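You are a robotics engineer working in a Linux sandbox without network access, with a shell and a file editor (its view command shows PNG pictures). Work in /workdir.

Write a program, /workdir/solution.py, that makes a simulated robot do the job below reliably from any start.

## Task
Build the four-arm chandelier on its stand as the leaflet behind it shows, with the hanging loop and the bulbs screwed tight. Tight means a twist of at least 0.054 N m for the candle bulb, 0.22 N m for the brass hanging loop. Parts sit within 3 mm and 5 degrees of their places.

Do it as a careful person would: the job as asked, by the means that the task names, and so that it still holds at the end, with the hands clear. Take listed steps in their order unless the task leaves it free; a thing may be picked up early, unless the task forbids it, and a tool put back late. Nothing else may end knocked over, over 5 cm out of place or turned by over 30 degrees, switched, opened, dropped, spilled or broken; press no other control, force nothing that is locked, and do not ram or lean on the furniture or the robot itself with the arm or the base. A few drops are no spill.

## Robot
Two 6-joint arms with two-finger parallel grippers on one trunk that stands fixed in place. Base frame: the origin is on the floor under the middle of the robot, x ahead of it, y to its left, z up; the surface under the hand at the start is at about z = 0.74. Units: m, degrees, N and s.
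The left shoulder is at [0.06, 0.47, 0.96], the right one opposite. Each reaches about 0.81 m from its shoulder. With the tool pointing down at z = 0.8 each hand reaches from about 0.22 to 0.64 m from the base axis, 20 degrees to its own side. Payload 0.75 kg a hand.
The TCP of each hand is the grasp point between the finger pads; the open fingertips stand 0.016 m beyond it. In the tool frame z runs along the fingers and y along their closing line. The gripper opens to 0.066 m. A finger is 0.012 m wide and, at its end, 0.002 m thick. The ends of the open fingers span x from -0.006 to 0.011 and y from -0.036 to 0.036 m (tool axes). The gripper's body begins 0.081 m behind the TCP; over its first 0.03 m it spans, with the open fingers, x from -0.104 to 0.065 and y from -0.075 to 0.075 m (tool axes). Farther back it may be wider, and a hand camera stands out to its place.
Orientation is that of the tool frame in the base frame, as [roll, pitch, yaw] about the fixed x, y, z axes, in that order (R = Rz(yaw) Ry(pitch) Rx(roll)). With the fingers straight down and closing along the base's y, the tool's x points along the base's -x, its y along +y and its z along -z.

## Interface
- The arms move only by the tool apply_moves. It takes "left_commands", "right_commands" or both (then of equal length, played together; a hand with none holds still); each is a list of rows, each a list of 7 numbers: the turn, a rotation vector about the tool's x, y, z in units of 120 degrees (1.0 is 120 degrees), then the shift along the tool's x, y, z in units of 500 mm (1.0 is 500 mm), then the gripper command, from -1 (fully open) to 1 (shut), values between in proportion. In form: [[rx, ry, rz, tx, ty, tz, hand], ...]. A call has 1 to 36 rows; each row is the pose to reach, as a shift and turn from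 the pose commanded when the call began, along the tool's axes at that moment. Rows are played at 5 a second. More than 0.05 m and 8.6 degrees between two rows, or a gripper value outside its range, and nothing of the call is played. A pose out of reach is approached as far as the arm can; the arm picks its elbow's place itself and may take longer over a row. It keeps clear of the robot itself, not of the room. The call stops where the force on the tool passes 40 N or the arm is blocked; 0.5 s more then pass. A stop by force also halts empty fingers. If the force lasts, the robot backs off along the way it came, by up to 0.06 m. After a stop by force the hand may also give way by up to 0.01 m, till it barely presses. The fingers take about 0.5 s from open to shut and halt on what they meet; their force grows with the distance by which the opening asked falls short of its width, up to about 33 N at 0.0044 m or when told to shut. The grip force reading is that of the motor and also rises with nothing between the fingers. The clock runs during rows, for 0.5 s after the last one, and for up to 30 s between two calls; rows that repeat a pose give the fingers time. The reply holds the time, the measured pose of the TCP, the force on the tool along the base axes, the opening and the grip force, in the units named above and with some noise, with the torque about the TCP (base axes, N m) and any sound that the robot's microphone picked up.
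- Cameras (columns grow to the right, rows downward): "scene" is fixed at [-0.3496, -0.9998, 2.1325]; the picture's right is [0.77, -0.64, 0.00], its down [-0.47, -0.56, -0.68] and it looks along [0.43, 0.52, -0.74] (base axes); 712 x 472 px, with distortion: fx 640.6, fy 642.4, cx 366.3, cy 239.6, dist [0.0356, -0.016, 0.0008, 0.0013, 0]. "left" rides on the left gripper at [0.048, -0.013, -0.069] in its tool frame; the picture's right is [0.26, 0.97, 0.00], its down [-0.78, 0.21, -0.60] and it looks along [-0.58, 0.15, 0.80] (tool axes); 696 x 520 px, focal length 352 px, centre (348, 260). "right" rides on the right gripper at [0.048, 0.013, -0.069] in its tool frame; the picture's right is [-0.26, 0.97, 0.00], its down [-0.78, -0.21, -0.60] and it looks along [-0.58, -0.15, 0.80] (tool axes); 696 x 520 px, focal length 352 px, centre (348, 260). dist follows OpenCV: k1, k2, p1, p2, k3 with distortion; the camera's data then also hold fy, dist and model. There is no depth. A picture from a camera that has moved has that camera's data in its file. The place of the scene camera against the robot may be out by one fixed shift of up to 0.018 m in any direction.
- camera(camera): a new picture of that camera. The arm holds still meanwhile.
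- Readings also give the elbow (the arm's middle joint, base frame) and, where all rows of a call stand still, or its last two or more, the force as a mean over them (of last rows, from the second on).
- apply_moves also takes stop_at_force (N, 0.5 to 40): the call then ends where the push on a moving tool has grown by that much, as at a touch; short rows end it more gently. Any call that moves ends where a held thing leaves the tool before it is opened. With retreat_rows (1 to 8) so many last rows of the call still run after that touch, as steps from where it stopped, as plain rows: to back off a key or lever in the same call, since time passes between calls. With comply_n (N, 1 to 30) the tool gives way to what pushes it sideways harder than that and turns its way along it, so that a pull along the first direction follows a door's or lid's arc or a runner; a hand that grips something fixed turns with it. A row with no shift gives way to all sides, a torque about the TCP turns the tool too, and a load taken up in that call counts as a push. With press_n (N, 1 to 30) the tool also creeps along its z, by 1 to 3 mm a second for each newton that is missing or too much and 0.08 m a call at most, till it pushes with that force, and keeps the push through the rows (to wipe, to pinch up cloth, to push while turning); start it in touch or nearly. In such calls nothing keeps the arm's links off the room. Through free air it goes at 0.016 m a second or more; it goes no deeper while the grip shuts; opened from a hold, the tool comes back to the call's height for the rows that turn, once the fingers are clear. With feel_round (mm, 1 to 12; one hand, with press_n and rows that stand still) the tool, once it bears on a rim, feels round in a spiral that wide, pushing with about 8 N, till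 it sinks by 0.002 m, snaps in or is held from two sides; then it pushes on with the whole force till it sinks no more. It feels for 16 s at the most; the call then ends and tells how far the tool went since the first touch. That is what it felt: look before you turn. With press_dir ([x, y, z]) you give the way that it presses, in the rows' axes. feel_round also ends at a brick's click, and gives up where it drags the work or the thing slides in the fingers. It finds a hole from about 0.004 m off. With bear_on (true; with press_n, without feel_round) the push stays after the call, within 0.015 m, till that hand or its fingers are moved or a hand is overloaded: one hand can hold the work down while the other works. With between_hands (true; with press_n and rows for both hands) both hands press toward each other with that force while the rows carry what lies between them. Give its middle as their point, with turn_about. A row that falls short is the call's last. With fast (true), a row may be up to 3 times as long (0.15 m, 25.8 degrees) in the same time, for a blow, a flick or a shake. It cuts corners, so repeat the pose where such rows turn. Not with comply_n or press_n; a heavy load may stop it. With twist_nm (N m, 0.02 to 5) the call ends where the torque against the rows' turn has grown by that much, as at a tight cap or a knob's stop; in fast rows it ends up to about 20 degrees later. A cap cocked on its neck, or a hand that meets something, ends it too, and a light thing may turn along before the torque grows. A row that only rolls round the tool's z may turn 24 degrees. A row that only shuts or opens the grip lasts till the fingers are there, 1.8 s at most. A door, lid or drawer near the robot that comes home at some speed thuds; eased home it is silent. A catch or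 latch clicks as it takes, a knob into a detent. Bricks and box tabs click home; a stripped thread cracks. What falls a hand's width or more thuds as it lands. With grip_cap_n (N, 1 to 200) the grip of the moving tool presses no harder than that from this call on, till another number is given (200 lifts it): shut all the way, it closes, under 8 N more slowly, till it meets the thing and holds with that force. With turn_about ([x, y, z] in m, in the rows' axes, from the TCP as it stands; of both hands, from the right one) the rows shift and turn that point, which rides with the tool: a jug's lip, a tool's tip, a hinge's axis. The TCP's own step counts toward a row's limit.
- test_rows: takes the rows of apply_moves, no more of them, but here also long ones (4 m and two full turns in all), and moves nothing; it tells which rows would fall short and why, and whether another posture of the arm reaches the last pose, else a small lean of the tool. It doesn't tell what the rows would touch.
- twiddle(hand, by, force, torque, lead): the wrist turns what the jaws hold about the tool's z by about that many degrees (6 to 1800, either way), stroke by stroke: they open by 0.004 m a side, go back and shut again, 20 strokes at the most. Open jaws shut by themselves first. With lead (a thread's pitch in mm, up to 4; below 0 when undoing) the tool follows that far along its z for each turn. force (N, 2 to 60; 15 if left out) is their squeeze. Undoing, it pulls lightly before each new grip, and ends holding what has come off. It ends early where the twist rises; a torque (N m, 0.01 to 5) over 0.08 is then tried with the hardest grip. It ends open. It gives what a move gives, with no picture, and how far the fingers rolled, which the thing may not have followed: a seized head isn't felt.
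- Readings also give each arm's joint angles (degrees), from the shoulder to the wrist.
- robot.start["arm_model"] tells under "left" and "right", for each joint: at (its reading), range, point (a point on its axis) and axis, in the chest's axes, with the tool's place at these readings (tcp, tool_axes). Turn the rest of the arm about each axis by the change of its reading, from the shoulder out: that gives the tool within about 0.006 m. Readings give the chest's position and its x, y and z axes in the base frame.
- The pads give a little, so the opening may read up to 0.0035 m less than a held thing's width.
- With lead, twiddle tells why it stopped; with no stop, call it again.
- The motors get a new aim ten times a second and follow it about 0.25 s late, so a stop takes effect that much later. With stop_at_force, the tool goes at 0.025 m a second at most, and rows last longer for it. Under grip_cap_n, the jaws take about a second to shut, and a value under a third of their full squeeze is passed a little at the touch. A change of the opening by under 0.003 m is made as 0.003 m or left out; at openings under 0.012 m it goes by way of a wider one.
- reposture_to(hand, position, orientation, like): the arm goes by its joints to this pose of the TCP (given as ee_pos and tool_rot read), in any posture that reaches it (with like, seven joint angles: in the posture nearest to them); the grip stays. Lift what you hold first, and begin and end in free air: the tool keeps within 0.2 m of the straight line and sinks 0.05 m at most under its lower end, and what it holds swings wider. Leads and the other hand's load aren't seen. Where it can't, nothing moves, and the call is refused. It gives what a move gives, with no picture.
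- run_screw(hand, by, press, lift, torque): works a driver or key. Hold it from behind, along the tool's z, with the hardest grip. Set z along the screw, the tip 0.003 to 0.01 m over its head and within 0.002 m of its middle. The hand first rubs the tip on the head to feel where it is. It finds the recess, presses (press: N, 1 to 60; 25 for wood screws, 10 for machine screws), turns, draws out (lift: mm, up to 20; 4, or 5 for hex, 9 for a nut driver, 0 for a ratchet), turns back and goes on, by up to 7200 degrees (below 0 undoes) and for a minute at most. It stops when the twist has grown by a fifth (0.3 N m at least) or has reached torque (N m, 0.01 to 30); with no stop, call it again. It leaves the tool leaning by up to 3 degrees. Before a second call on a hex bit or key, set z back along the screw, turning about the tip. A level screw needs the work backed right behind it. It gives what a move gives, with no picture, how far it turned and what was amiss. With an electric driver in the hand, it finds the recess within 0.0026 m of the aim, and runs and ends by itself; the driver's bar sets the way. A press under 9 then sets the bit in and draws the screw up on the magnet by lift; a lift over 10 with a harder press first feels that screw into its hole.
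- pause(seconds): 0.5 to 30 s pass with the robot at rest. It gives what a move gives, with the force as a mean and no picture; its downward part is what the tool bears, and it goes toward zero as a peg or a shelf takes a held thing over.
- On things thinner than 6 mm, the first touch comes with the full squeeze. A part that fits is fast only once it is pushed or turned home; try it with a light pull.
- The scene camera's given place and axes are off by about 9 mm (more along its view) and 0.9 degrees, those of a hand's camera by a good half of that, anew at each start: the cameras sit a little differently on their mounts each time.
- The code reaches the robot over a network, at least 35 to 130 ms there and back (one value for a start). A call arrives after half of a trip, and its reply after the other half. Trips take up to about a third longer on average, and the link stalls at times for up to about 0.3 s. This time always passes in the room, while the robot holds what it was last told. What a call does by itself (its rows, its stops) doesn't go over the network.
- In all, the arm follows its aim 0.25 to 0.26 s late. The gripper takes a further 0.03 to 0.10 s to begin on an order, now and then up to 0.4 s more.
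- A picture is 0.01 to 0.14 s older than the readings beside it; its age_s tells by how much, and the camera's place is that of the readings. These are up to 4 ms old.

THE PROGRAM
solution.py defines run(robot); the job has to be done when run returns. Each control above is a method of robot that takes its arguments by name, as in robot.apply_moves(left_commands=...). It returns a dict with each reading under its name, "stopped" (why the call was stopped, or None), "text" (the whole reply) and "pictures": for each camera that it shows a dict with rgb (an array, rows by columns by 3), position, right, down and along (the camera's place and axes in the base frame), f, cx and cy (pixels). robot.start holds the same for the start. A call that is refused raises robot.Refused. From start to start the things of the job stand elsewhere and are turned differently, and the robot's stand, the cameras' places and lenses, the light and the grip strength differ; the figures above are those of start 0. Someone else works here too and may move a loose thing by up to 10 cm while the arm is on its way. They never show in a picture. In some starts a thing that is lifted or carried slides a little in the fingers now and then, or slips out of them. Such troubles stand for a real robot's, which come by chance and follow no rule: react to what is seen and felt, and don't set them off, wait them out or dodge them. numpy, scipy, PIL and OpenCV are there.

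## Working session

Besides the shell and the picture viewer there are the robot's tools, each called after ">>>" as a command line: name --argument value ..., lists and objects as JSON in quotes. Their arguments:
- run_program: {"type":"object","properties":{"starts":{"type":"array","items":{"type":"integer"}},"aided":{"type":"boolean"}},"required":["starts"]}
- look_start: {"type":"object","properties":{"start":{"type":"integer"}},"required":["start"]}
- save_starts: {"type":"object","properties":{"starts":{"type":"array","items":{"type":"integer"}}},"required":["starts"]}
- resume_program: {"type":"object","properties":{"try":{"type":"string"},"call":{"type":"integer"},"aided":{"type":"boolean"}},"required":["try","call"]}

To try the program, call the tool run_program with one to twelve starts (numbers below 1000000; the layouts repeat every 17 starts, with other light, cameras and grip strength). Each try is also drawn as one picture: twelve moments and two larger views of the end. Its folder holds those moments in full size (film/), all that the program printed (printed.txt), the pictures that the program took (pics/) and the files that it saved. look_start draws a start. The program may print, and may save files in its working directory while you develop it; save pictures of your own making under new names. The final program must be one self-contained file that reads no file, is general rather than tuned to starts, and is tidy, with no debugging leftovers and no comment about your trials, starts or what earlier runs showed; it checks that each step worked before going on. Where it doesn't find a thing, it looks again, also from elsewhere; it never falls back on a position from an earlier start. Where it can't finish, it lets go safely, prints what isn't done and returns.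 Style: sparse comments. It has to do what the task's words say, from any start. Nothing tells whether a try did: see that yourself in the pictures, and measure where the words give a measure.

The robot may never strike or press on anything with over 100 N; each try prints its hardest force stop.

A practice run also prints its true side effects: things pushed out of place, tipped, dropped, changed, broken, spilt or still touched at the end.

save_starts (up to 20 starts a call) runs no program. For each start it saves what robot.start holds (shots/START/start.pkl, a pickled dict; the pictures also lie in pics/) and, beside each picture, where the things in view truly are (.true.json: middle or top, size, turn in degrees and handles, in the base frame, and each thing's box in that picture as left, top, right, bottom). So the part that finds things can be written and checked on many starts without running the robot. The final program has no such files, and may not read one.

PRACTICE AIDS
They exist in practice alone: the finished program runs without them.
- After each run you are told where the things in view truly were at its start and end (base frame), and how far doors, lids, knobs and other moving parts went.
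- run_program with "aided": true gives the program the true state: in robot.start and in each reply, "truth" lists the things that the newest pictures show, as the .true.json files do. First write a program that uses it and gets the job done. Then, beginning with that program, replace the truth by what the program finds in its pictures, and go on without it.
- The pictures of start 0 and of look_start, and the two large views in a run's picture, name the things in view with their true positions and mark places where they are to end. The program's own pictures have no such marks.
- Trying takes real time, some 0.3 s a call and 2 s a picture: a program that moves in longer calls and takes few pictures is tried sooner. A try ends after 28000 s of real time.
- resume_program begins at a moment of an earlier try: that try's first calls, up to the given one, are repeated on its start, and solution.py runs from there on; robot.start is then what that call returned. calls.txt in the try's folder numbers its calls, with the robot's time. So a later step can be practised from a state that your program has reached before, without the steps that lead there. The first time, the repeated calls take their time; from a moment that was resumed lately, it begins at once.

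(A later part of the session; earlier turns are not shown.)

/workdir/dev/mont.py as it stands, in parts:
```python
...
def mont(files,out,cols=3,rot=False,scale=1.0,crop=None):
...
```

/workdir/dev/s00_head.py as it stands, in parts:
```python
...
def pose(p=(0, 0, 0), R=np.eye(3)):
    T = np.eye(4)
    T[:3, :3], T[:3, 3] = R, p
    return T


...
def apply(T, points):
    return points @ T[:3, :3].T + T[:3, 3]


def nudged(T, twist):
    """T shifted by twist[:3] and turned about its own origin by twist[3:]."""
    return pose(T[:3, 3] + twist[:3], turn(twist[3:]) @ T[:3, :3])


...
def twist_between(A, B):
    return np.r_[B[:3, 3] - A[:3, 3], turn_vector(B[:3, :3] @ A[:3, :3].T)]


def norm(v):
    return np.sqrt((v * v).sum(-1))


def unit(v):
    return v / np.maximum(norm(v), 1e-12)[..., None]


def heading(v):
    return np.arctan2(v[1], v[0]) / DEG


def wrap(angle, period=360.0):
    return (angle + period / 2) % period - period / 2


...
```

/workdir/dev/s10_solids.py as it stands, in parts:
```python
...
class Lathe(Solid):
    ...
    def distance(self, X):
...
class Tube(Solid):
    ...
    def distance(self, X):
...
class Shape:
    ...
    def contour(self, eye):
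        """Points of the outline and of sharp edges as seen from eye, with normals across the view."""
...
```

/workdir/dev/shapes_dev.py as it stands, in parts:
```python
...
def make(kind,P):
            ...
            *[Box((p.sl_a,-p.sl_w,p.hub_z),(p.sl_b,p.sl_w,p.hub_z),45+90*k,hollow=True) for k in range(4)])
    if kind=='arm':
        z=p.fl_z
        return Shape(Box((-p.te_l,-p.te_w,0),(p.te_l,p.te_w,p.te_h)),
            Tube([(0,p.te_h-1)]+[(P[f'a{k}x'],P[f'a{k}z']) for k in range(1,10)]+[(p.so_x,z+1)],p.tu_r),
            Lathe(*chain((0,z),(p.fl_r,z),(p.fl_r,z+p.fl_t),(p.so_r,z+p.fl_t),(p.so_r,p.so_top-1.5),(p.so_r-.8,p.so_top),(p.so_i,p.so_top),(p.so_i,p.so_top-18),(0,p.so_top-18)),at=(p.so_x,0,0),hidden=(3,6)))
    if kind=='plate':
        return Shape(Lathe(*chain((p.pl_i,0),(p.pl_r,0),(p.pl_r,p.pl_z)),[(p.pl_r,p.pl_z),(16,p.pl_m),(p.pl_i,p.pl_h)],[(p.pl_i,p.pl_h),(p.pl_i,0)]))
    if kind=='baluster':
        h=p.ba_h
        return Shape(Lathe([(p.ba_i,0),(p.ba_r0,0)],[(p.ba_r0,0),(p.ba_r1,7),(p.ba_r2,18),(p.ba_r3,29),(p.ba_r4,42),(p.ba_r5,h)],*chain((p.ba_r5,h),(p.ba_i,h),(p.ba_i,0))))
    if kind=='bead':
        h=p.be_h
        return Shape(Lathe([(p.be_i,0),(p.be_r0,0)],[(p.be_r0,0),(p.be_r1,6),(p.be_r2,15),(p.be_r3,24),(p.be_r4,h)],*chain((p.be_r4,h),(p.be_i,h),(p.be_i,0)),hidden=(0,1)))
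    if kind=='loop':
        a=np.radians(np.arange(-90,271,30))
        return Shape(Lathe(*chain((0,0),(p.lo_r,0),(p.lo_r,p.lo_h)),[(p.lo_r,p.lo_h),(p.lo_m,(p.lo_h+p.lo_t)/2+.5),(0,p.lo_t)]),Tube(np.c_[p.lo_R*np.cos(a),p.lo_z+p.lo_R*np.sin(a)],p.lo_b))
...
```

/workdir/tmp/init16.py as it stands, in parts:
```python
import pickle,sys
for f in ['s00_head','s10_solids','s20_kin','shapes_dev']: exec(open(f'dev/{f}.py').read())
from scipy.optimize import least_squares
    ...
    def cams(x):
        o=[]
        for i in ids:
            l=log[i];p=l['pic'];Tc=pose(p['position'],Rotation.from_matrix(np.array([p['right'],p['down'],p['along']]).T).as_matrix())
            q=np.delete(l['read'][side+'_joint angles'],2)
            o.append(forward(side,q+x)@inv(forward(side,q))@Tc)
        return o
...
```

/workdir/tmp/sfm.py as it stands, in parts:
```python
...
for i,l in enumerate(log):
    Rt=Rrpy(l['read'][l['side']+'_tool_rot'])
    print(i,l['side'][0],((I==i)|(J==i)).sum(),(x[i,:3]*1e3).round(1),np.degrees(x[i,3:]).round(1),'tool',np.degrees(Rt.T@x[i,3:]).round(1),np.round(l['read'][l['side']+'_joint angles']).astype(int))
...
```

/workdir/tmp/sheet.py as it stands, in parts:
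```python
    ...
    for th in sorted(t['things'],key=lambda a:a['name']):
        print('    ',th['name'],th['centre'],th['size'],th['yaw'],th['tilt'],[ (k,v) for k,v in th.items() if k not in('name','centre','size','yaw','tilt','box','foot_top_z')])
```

```bash
cd /workdir; cat > dev/s30_pic.py <<'E'

# ---------------------------------------------------------------- pictures

def finger_distance(X, width):
    """Distance from points in the tool frame to the two wedge-shaped fingers."""
    back = 0.016 - X[..., 2]
    across = np.abs(X[..., 1]) - width / 2
    half = np.minimum(0.003 + 0.44 * back, 0.029)
    thick = np.minimum(0.002 + 0.36 * back, 0.024)
    return np.max([-back, -across, (across - thick) * 0.94, (np.abs(X[..., 0]) - half) * 0.91], axis=0)


class Picture:
    def __init__(self, data):
        self.rgb = data["rgb"]
        self.f, self.centre = data["f"], np.array([data["cx"], data["cy"]]) - 0.5
        self.size = np.array(self.rgb.shape[1::-1])
        image = cv2.GaussianBlur(self.rgb.astype(np.float32), (0, 0), 0.7)
        r, g, b = image.transpose(2, 0, 1)
        self.channels = np.dstack([(r + g + b) / 3, 1.2 * (r - g), 1.2 * ((r + g) / 2 - b)])

    def project(self, camera, X):
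        Y = (X - camera[:3, 3]) @ camera[:3, :3]
        return Y[..., :2] / np.maximum(Y[..., 2:], 1e-3) * self.f + self.centre, Y[..., 2]

    def holds(self, u, margin=4):
        return ((u > margin) & (u < self.size - 1 - margin)).all(-1)

    def sample(self, image, u):
        u = u.astype(np.float32)
        return cv2.remap(image, u[..., 0], u[..., 1], cv2.INTER_LINEAR, borderMode=cv2.BORDER_REPLICATE)

    def edge_profiles(self, u, normal, radius):
        """Edge strength in half-pixel steps along each normal, from -radius to radius."""
        steps = np.arange(-2 * radius - 2, 2 * radius + 3) / 2
        line = u[:, None] + steps[:, None] * normal[:, None]
        side = normal[:, None, ::-1] * [1, -1]
        colour = sum(self.sample(self.channels, line + k * side) for k in (-1.5, 0, 1.5)) / 3
        change = norm(colour[:, 4:] - colour[:, :-4])
        return change / np.sqrt(colour[:, 2:-2, 0].clip(0) + 25) / 2


def hidden(points, eye, blockers):
    """Marches from each point to the eye; blockers are distance functions."""
    span = norm(eye - points)
    way = (eye - points) / span[:, None]
    gone = np.full(len(points), 1.2 * MM)
    blocked = np.zeros(len(points), bool)
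    active = np.arange(len(points))
    for step in range(40):
        X = points[active] + way[active] * gone[active, None]
        d = np.min([distance(X) for distance in blockers], axis=0)
        blocked[active] = d < -0.35 * MM
        gone[active] += np.maximum(d, (0.8 + 0.1 * step) * MM)
        active = active[~blocked[active] & (gone[active] < span[active] - 0.01)]
        if not len(active):
            break
    return blocked


def spaced(u, normal, cell):
    """Indices that keep one point per cell and direction."""
    direction = np.round(np.arctan2(normal[:, 1], normal[:, 0]) / (np.pi / 2)).astype(int) % 4
    cells = (u // cell).astype(int)
    return np.unique((cells[:, 0] * 1000 + cells[:, 1]) * 4 + direction, return_index=True)[1]


def placed(shape, T):
    back = inv(T)
    return lambda X: shape.distance(apply(back, X))

E
cat > dev/ba.py <<'E'
import pickle,sys,json,os,time
for f in ['s00_head','s10_solids','s20_kin','s30_pic','shapes_dev']: exec(open(f'/workdir/dev/{f}.py').read())
np.set_printoptions(precision=3,suppress=True,linewidth=170)
def outline(pic,cam,shape,T,others,tool,width,cell=4):
    eye=cam[:3,3]
    P,M=shape.contour(apply(inv(T),eye));i,j,w=shape.dev
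    X=apply(T,P);M=M@T[:3,:3].T
    u,z=pic.project(cam,X)
    k=np.flatnonzero(pic.holds(u)&(z>.02))
    if len(k)<5: return None
    m=M[k]@cam[:3,:3];n=unit(m[:,:2])
    s=spaced(u[k],n,cell);k=k[s];m=m[s];n=n[s]
    tb=inv(tool)
    bl=[lambda Y:finger_distance(apply(tb,Y),width)-2*MM]
    for sh,TT in others:
        c=apply(TT,sh.middle);d=X[k]-eye;t=np.clip(((c-eye)@d.T)/(d*d).sum(1),0,1)
        if (norm(eye+d*t[:,None]-c)<sh.reach).any(): bl.append(placed(sh,TT))
    v=~hidden(X[k],eye,bl);k=k[v];m=m[v];n=n[v]
    if len(k)<5: return None
    g=M[k]*(pic.f/z[k]/norm(m[:,:2]))[:,None]
    return dict(X=X[k],u=u[k],n=n,g=g,i=i[k],j=j[k],w=w[k])
def peaks(pic,o,sig,bias=0):
    rad=int(max(3,np.ceil(2.5*sig)))
    S=pic.edge_profiles(o['u'],o['n'],rad);t=np.arange(-2*rad,2*rad+1)/2
    pk=(S[:,1:-1]>=S[:,2:])&(S[:,1:-1]>S[:,:-2])
    sc=pk*np.minimum(S[:,1:-1],3)*np.exp(-.5*((t[1:-1]-bias)/sig)**2)
    k=sc.argmax(1);a=np.arange(len(k));l,c,r=S[a,k],S[a,k+1],S[a,k+2]
    off=t[k+1]+.25*(r-l)/np.maximum(2*c-l-r,1e-6)*(sc.max(1)>0)
    w=np.clip((c-.25)/1.0,0,1)*(sc.max(1)>0)
    return off,w
def draw(pic,outs,scale=1,gam=.8):
    im=(255*(pic.rgb[:,:,::-1]/255.)**gam).astype(np.uint8);im=cv2.resize(im,None,fx=scale,fy=scale,interpolation=cv2.INTER_CUBIC)
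    for o in outs:
        if o is None: continue
        for u in o['u']: cv2.circle(im,tuple(np.round(((u+.5)*scale-.5)*8).astype(int).tolist()),6,(255,0,255),-1,cv2.LINE_AA,3)
    return im[::-1,::-1].copy()
NAMES={'curved brass arm':'arm','amber bead':'bead','brass drip pan':'pan','teal baluster':'baluster','brass clamping plate':'plate','brass chandelier body':'body','ivory candle sleeve':'sleeve'}
def truth_things(truth):
    out=[]
    for t in truth:
        k=NAMES[t['name']];R=rz(t['yaw']);c=np.array(t['centre'])
        p=c-R@[.0485 if k=='arm' else 0,0,0];p[2]=t['foot_top_z'][0]+(.002 if k=='arm' else 0)
        out.append([k,pose(p,R@ry(1 if k=='arm' else 0))])
    return out
def ba_step(views,things,P,sig,free_shape=(),free_things=True,camprior=(.01,.03),base=None):
    shapes={k:make(k,P) for k in set(t[0] for t in things)}
    names=[n for n in P if any(n.split('_')[0] in PREFIX[k] for k in free_shape) and n not in FIXED]
    dV={}
    for k in free_shape:
        for n in names:
            if n.split('_')[0] in PREFIX[k]:
                for e in (.01,-.01):
                    s2=make(k,{**P,n:P[n]+e})
                    if len(s2.points)==len(shapes[k].points): dV[k,n]=(s2.points-shapes[k].points)/e;break
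    nv,nt=len(views),len(things);N=6*nv+6*nt+len(names);H=np.zeros((N,N));b=np.zeros(N);res=[]
    for a,v in enumerate(views):
        v['outs']=[];rr=[]
        for c,th in enumerate(things):
            k,T=th[:2]
            if 'only' in v and c not in v['only']: continue
            if len(th)>3 and th[3]!=v.get('set'): continue
            o=outline(v['pic'],v['cam'],shapes[k],T,[(shapes[t[0]],t[1]) for t in things if t[0]!='tape' and (len(t)<4 or t[3]==v.get('set'))],v['cam']@v['tool_in_cam'],v['width'])
            if o is None: continue
            o['k']=k;v['outs'].append(o)
            off,w=peaks(v['pic'],o,sig);w=w/(1+(off/sig*1.5)**2)**2/(.25+sig**2/4)*.3
            o['off']=off;o['wt']=w
            g=o['g'];J=[-g,-np.cross(o['X']-v['cam'][:3,3],g),g,np.cross(o['X']-T[:3,3],g)];ids=list(range(6*a,6*a+6))+list(range(6*nv+6*c,6*nv+6*c+6))
            for m,n in enumerate(names):
                if (k,n) in dV:
                    d=dV[k,n];d=(d[o['i']]*(1-o['w'][:,None])+d[o['j']]*o['w'][:,None])@T[:3,:3].T
                    J.append((d*g).sum(1)[:,None]);ids.append(6*nv+6*nt+m)
            J=np.hstack(J);H[np.ix_(ids,ids)]+=J.T@(J*w[:,None]);b[ids]+=J.T@(w*off);rr.append(np.abs(off))
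        v['res']=np.median(np.concatenate(rr)) if rr else -1
        pr=1/np.repeat(camprior,3)**2;s=slice(6*a,6*a+6);H[s,s]+=np.diag(pr);b[s]+=pr*twist_between(v['cam'],v['cam0'])
    for c,th in enumerate(things):
        T0,sd=th[2];pr=1/np.array(sd)**2*(1 if free_things else 1e6);s=slice(6*nv+6*c,6*nv+6*c+6);H[s,s]+=np.diag(pr);b[s]+=pr*twist_between(th[1],T0)*free_things
    for m,n in enumerate(names): H[6*nv+6*nt+m,6*nv+6*nt+m]+=1/.7**2
    x=np.linalg.solve(H,b)
    for a,v in enumerate(views): v['cam']=nudged(v['cam'],x[6*a:6*a+6]);v['H']=H[6*a:6*a+6,6*a:6*a+6]
    for c,th in enumerate(things): th[1]=nudged(th[1],x[6*nv+6*c:6*nv+6*c+6])
    for m,n in enumerate(names): P[n]=float(P[n]+x[6*nv+6*nt+m])
    print('sig',sig,'med',np.median([v['res'] for v in views]).round(2),'step',np.abs(x[:6*nv]).mean().round(5),flush=True)
FIXED={'rod_top','st_r','pl_h','ba_h','be_h','pa_h','sv_h'}
def cam_of(p): return pose(p['position'],Rotation.from_matrix(np.array([p['right'],p['down'],p['along']]).T).as_matrix())
def view_of(side,read,p):
    c=cam_of(p);tool=pose(read[side+'_ee_pos'],Rotation.from_euler('xyz',read[side+'_tool_rot'],degrees=True).as_matrix())
    return dict(pic=Picture(p),cam=c,cam0=c,camread=c,tool=tool,tool_in_cam=inv(c)@tool,width=read[side+'_width'],side=side,q=np.delete(read[side+'_joint angles'],2),read=read)
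E
cat > tmp/ba1.py <<'E'
exec(open('dev/ba.py').read())
sys.path.insert(0,'dev');from mont import mont
log=[l for l in pickle.load(open('runs/008_start16/log.pkl','rb')) if l['tag']!='grip'][:44]
cams=pickle.load(open('tmp/cams16.pkl','rb'))
views=[view_of(l['side'],l['read'],l['pic']) for l in log]
for i,v in enumerate(views): v['cam']=v['cam0']=cams[i]
things=truth_things(log[0]['truth'])
for t in things: t.append((t[1],[.0004,.0004,.0003,.003,.003,.01] if t[0]!='arm' else [.003,.003,.001,.01,.01,.01]))
Tt=pose([.4405,-.072,.752],rz(-1))
things+=[['tray',Tt,(Tt,[.01,.01,.0001,.0001,.0001,.01])],['tape',Tt,(Tt,[.01,.01,.0001,.0001,.0001,.01])]]
P=dict(P0)
t=time.time();ba_step(views,things,P,6,free_things=False);print(time.time()-t)
mont([draw(views[i]['pic'],views[i]['outs']) for i in [0,3,12,27,33,41]],'tmp/m.jpg',3,scale=.9)
pickle.dump((views,things,P),open('tmp/ba1.pkl','wb'))
E
python3 tmp/ba1.py
```

```text
sig 6 med 2.99 step 0.00188
11.511438846588135
```

View /workdir/tmp/m.jpg

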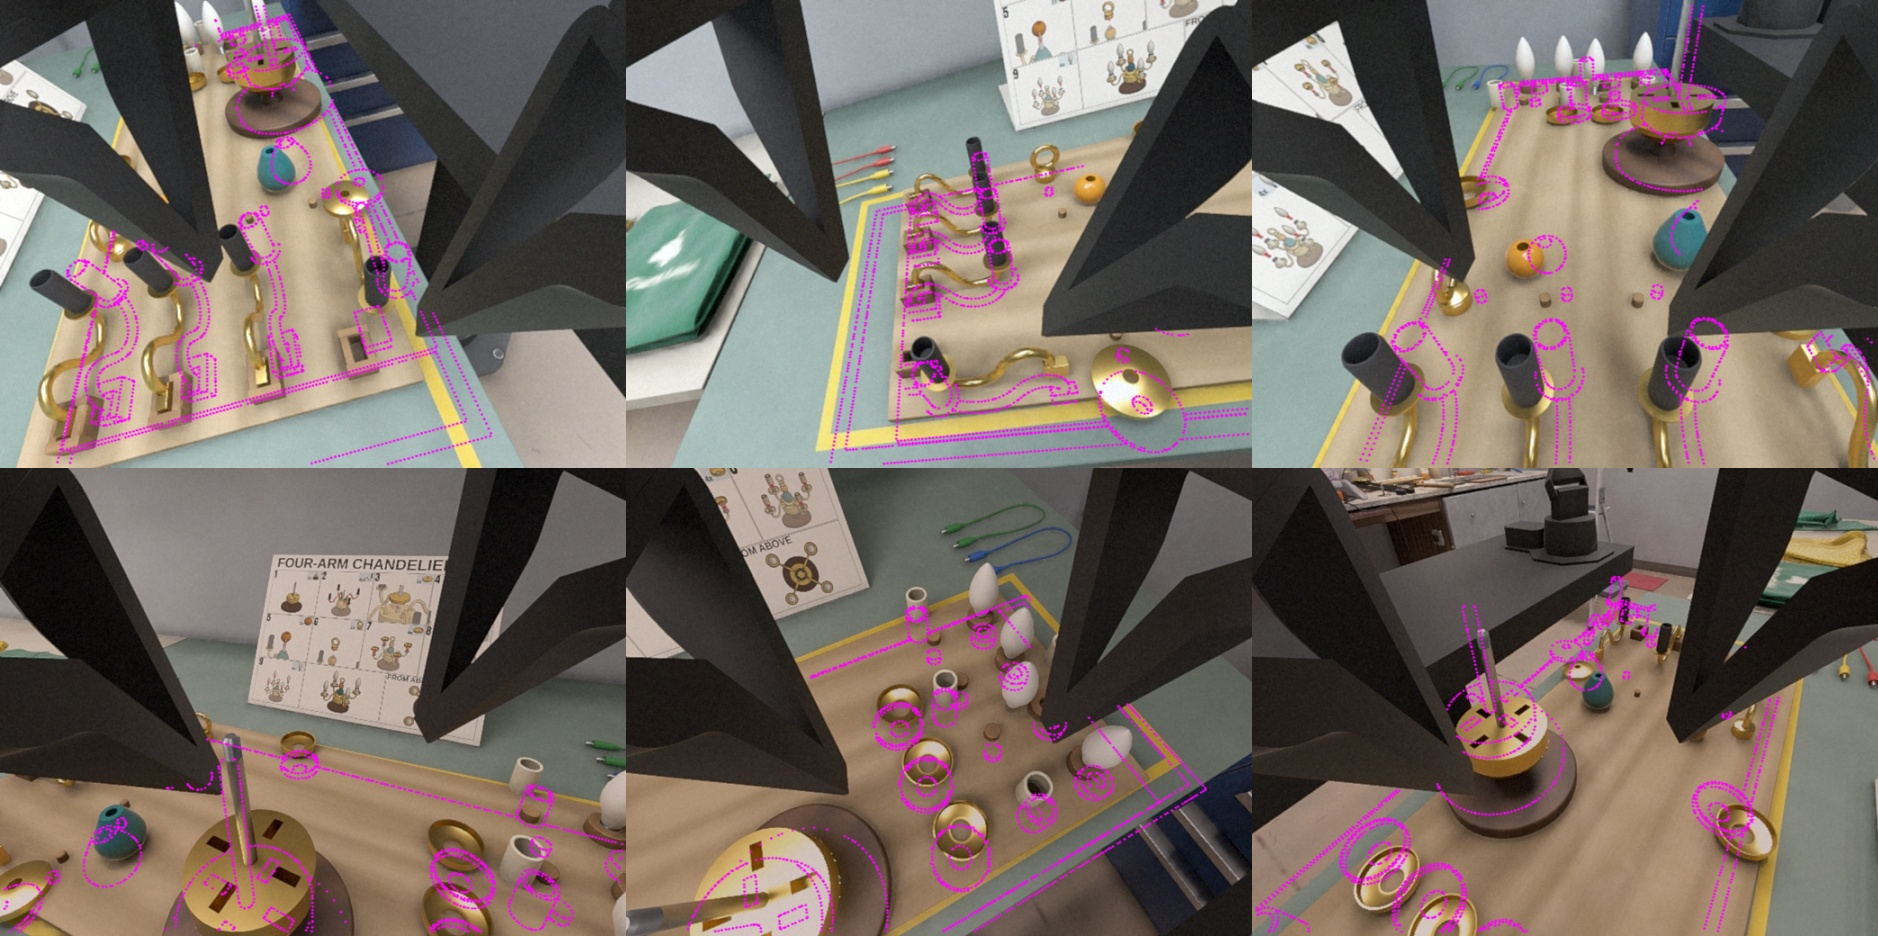

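```bash
cd /workdir; python3 - <<'E'
s=open('dev/s30_pic.py').read()
s=s.replace('''    def project(self, camera, X):''','''        self.gap_maps = None

    def gaps(self, u, normal):
        """Distance in pixels to the nearest edge that runs across each normal."""
        if self.gap_maps is None:
            gain = 1 / np.sqrt(self.channels[..., :1] + 25) / 8
            dx, dy = (cv2.Sobel(self.channels, cv2.CV_32F, *d) * gain for d in ((1, 0), (0, 1)))
            xx, xy, yy = (dx * dx).sum(2), (dx * dy).sum(2), (dy * dy).sum(2)
            angle, strength = np.arctan2(2 * xy, xx - yy) / 2, np.sqrt(xx + yy) * 100
            edges = cv2.Canny((strength * np.cos(angle)).astype(np.int16), (strength * np.sin(angle)).astype(np.int16),
                              30, 55, L2gradient=True) > 0
            self.gap_maps = np.array([cv2.distanceTransform(
                (~edges | (np.abs(wrap(angle / DEG - 15 * k, 180)) > 17)).astype(np.uint8), cv2.DIST_L2, 3)
                for k in range(12)])
        bins = np.round(np.arctan2(normal[..., 1], normal[..., 0]) / DEG / 15).astype(int) % 12
        at = (np.clip(u, 0, self.size - 1) + 0.5).astype(int)
        return np.where(self.holds(u, 0), self.gap_maps[bins, at[..., 1], at[..., 0]], 99)

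    def project(self, camera, X):''').replace('''- b)])

        self.gap_maps''','''- b)])
        self.gap_maps''')
open('dev/s30_pic.py','w').write(s)
E
cat >> dev/ba.py <<'E'
def cem_cam(v,sd=(.006,.05),n=1500,rng=np.random.default_rng(0)):
    X=np.vstack([o['X'] for o in v['outs']]);nn=np.vstack([o['n'] for o in v['outs']]);k=rng.permutation(len(X))[:400];X=X[k];nn=nn[k]
    pic=v['pic'];pic.gap_maps=getattr(pic,'gap_maps',None);cam=v['cam'];mu=np.zeros(6);L=np.diag(np.repeat(sd,3))
    for sig in [10,8,6,5,4,3,2.5,2]:
        x=mu+rng.normal(size=(n,6))@L.T
        R=Rotation.from_rotvec(x[:,3:]).as_matrix()@cam[:3,:3];Y=(X[None]-(cam[:3,3]+x[:,:3])[:,None])@R
        u=Y[...,:2]/Y[...,2:]*pic.f+pic.centre
        s=np.exp(-.5*(pic.gaps(u,nn)/sig)**2).mean(1)
        top=x[np.argsort(-s)[:20]];mu=top[:5].mean(0);L=np.linalg.cholesky(np.cov(top.T)*.8+L@L.T*.15)
    v['cam']=nudged(cam,mu);return s.max()
E
cat > tmp/ba2.py <<'E'
exec(open('dev/ba.py').read())
sys.path.insert(0,'dev');from mont import mont
views,things,P=pickle.load(open('tmp/ba1.pkl','rb'))
for v in views:
    v['sc']=cem_cam(v);v['cam0']=v['cam'];v['pic'].gap_maps=None
print(np.array([v['sc'] for v in views]))
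for sig in [4,3,2]: ba_step(views,things,P,sig,free_shape=('tray','tape'))
print(np.array([v['res'] for v in views]))
mont([draw(views[i]['pic'],views[i]['outs']) for i in [0,3,12,27,33,41]],'tmp/m.jpg',3,scale=.9)
pickle.dump((views,things,P),open('tmp/ba2.pkl','wb'))
E
time python3 tmp/ba2.py
```

```text
[0.567 0.739 0.665 0.673 0.824 0.569 0.797 0.754 0.733 0.612 0.579 0.589 0.716 0.502 0.747 0.672 0.619 0.499 0.581 0.525 0.683 0.689 0.617 0.676 0.749 0.646 0.766 0.78
 0.58  0.718 0.724 0.63  0.816 0.673 0.717 0.716 0.719 0.637 0.692 0.794 0.676 0.66  0.619 0.783]
sig 4 med 1.37 step 0.00159
sig 3 med 1.07 step 0.00087
sig 2 med 0.89 step 0.00056
[0.993 0.742 0.967 0.988 0.759 1.126 0.779 0.754 0.767 1.104 0.946 1.081 0.89  1.202 0.931 0.765 1.226 1.098 1.012 1.049 0.918 0.718 1.039 0.786 0.831 0.798 0.833 0.749
 0.988 0.896 0.93  0.92  0.714 1.044 0.808 0.973 0.754 0.846 0.85  0.86  0.867 0.886 0.96  0.783]
real	0m55.091s
user	0m54.304s
sys	0m1.232s
```

View /workdir/tmp/m.jpg

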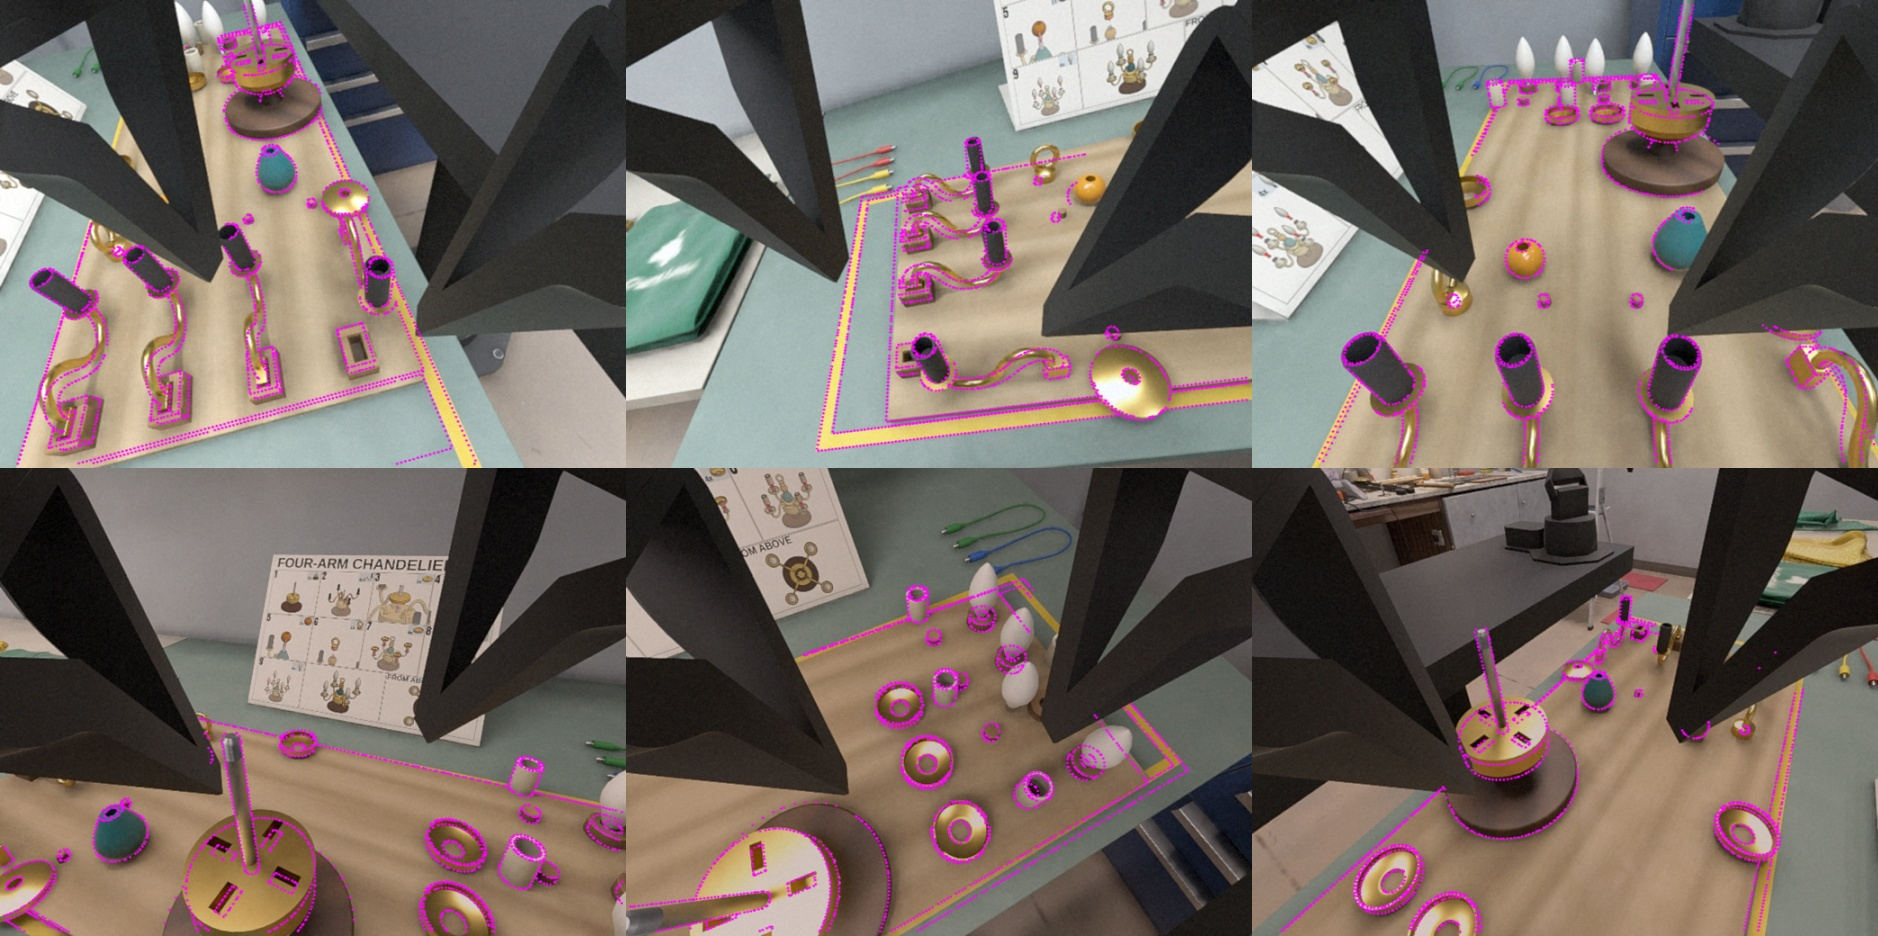

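```bash
cd /workdir; cat >> dev/ba.py <<'E'
def rectify(v,T,xr,zr,axis=True,s=6,gam=.7,shape=None):
    if axis:
        d=v['cam'][:3,3]-T[:3,3];T=pose(T[:3,3],rz(heading(d)+90))
    xs,zs=np.meshgrid(np.arange(xr[0],xr[1],1/s),np.arange(zr[1],zr[0],-1/s))
    u,_=v['pic'].project(v['cam'],apply(T,np.dstack([xs,0*xs,zs])*MM))
    im=cv2.remap(v['pic'].rgb[:,:,::-1].copy(),u[...,0].astype(np.float32),u[...,1].astype(np.float32),cv2.INTER_CUBIC)
    im=(255*(im/255.)**gam).astype(np.uint8);ov=im.copy()
    for x in range(int(np.ceil(xr[0]/10))*10,xr[1],10):
        cv2.line(ov,(int((x-xr[0])*s),0),(int((x-xr[0])*s),2000),(255,0,0),1);cv2.putText(im,str(x),(int((x-xr[0])*s),12),0,.4,(0,0,255),1)
    for z in range(int(np.ceil(zr[0]/10))*10,zr[1],10):
        cv2.line(ov,(0,int((zr[1]-z)*s)),(2000,int((zr[1]-z)*s)),(255,0,0),1);cv2.putText(im,str(z),(0,int((zr[1]-z)*s)),0,.4,(0,0,255),1)
    m=(ov==(255,0,0)).all(2);im[m]=im[m]*.6+np.array([255,0,0])*.4
    return im
def save(name,views,things,P):
    for v in views: v['pic'].gap_maps=None
    pickle.dump((views,things,P),open(name,'wb'))
E
cat > tmp/ba3.py <<'E'
exec(open('dev/ba.py').read())
sys.path.insert(0,'dev');from mont import mont
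import glob
views,things,P=pickle.load(open('tmp/ba2.pkl','rb'))
P['sl_a'],P['sl_b'],P['hub_z']=19,37,80
for t in things: t.append(16)
for v in views: v['set']=16
log=pickle.load(open('runs/005_start0/log.pkl','rb'))
fs=sorted(glob.glob('runs/005_start0/pics/*.png'))[3:]
V0=[]
for (side,read,truth,p),f in zip(log,fs):
    assert side in f
    p['rgb']=cv2.imread(f)[:,:,::-1].copy();v=view_of(side,read,p);v['set']=0;V0.append(v)
V0=[V0[i] for i in [0,1,2,3,4,5,6,7,8,13,14,15,16,17,18,21,22,23,24]]
T0=truth_things(log[0][2])
for t in T0: t+=[(t[1],[.0004,.0004,.0003,.003,.003,.01] if t[0]!='arm' else [.003,.003,.001,.01,.01,.01]),0]
T0[5][2]=(T0[5][1],[.01,.01,.001,.01,.01,.01])
Tt=pose([.4425,-.06,.752])
T0+=[['tray',Tt,(Tt,[.0005,.0005,.0001,.0001,.0001,.001]),0],['tape',Tt,(Tt,[.01,.01,.0001,.0001,.0001,.01]),0]]
ba_step(V0,T0,dict(P),3,free_things=False)
for v in V0: v['cam']=v['cam0'];v['sc']=cem_cam(v,n=2500);v['cam0']=v['cam']
print(np.array([v['sc'] for v in V0]))
views+=V0;things+=T0
ALL=('tray','tape','body','plate','baluster','bead','pan','sleeve')
for sig in [4,3,3,2,2]: ba_step(views,things,P,sig,free_shape=ALL)
print(np.array([v['res'] for v in views]))
save('tmp/ba3.pkl',views,things,P)
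print({k:round(v,1) for k,v in P.items()})
ims=[rectify(views[44+3],T0[1][1],(-20,115),(-10,95),False),rectify(views[12],things[1][1],(-20,115),(-10,95),False),rectify(views[44+13],T0[0][1],(-80,80),(-5,200),s=4)]
mont(ims,'tmp/m.jpg',3)
E
time python3 tmp/ba3.py
```

```text
sig 3 med 1.72 step 0.00097
[0.617 0.571 0.56  0.492 0.447 0.682 0.603 0.666 0.678 0.784 0.725 0.743 0.713 0.745 0.74  0.518 0.461 0.493 0.595]
sig 4 med 1.17 step 0.00126
sig 3 med 0.94 step 0.00078
sig 3 med 0.83 step 0.00064
sig 2 med 0.73 step 0.00042
sig 2 med 0.68 step 0.00043
[0.888 0.645 0.625 0.923 0.526 0.783 0.563 0.533 0.59  0.75  0.709 0.702 0.685 0.777 0.64  0.629 0.76  1.009 0.571 0.911 0.684 0.582 0.909 0.483 0.622 0.846 0.539 0.491
 0.963 1.029 0.833 0.531 0.549 0.674 0.568 0.509 0.601 0.522 0.453 0.776 0.475 0.757 0.578 0.681 0.906 0.905 0.966 0.972 1.179 0.654 0.91  0.734 0.839 0.498 0.661 0.679
 0.67  0.585 0.595 1.299 0.924 0.723 0.873]
{'st_r': 76, 'st_h': 16.7, 'st_e': 5.0, 'hub_r': 46.0, 'hub_z0': 58.7, 'hub_z': 84.1, 'rod_r': 4.8, 'rod_top': 193, 'sl_a': 19.9, 'sl_b': 38.0, 'sl_w': 3.9, 'te_l': 9, 'te_w': 4, 'te_h': 20, 'tu_r': 4, 'so_x': 92, 'so_r': 9, 'so_i': 7.3, 'so_top': 84, 'fl_r': 14, 'fl_z': 39, 'fl_t': 2, 'a1x': 0.3, 'a1z': 27, 'a2x': 6, 'a2z': 37, 'a3x': 16, 'a3z': 41, 'a4x': 27, 'a4z': 35, 'a5x': 36, 'a5z': 22, 'a6x': 48, 'a6z': 8, 'a7x': 64, 'a7z': 3, 'a8x': 80, 'a8z': 9, 'a9x': 90, 'a9z': 24, 'pl_r': 26.4, 'pl_z': 7.6, 'pl_m': 10.3, 'pl_h': 12, 'pl_i': 5.2, 'ba_r0': 11.9, 'ba_r1': 18.9, 'ba_r2': 22.7, 'ba_r3': 20.8, 'ba_r4': 15.0, 'ba_r5': 10.3, 'ba_h': 52, 'ba_i': 4.8, 'be_r0': 7.6, 'be_r1': 14.1, 'be_r2': 16.7, 'be_r3': 14.0, 'be_r4': 8.7, 'be_h': 30, 'be_i': 4.5, 'lo_r': 11, 'lo_h': 11, 'lo_m': 8, 'lo_t': 16, 'lo_R': 14, 'lo_z': 31, 'lo_b': 3.2, 'pa_r': 26.1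, 'pa_h': 15, 'pa_z': 6.0, 'pa_w': 25.9, 'pa_i': 10.3, 'pa_f': 3.1, 'pa_b': 13.5, 'pa_y': 6.0, 'sv_r': 13.5, 'sv_i': 10.2, 'sv_h': 40, 'bu_b': 7, 'bu_z': 20, 'bu_r0': 8, 'bu_r1': 13, 'bu_r2': 17, 'bu_r3': 16, 'bu_r4': 11, 'bu_r5': 5, 'bu_h': 90, 'tr_x': 158.9, 'tr_y': 389.1, 'ho_y': 359.9, 'ho_l': 16.5, 'ho_w': 10.5, 'ho_h': 15.9, 'pg_y': 185.8, 'pg_r': 4.5, 'pg_h': 6.3, 'sp_y': -264.0, 'sp_r': 9.4, 'sp_h': 10.2, 'bh_y': -334.9, 'bh_r': 17.8, 'bh_h': 14.4, 'bh_i': 7.0, 'tp_x0': -170.9, 'tp_x1': 170.9, 'tp_y0': -449.8, 'tp_y1': 450.0, 'tp_w': 12.0}
real	1m17.354s
user	1m18.157s
sys	0m0.812s
```

View /workdir/tmp/m.jpg

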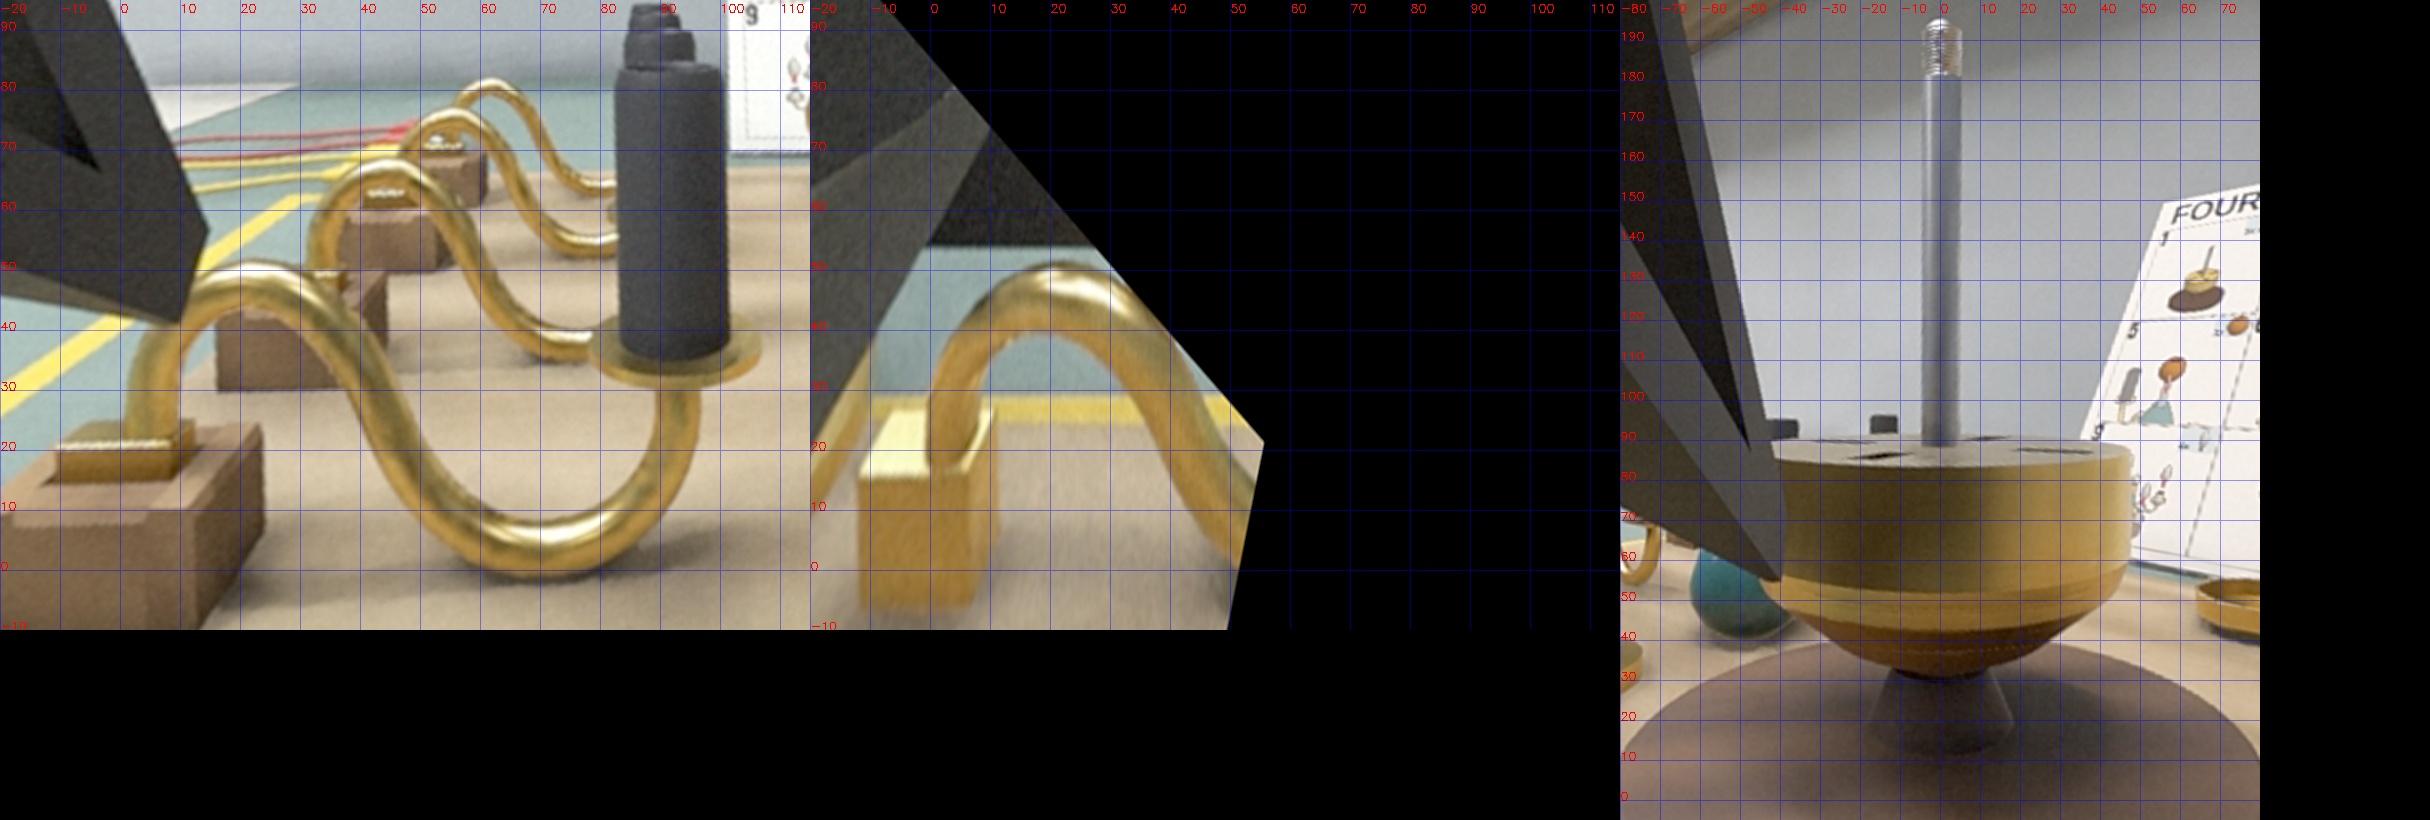

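```bash
cd /workdir; ls; ls dev tmp runs | head -150; wc -l dev/*.py
```

```text
dev
pics
runs
shots
solution.py
start0
tmp
dev:
ba.py
base0.py
base1.py
mont.py
s00_head.py
s10_solids.py
s20_kin.py
s30_pic.py
shapes_dev.py

runs:
002_start1
003_start0
004_start0
005_start0
006_start1
006_start2
006_start3
007_start1
008_start16

tmp:
an1.py
an2.py
ba1.pkl
ba1.py
ba2.pkl
ba2.py
ba3.pkl
ba3.py
cams16.pkl
init16.py
kin.py
m.jpg
m2.jpg
sfm.py
sfm16.pkl
sheet.py
sheet_left0.jpg
sheet_left1.jpg
sheet_right0.jpg
sheet_right1.jpg
sheet_scene0.jpg
sheet_scene1.jpg
top.py
v.py
v2.py
  113 dev/ba.py
   44 dev/base0.py
   31 dev/base1.py
   18 dev/mont.py
   84 dev/s00_head.py
  155 dev/s10_solids.py
   32 dev/s20_kin.py
   88 dev/s30_pic.py
   57 dev/shapes_dev.py
  622 total
```

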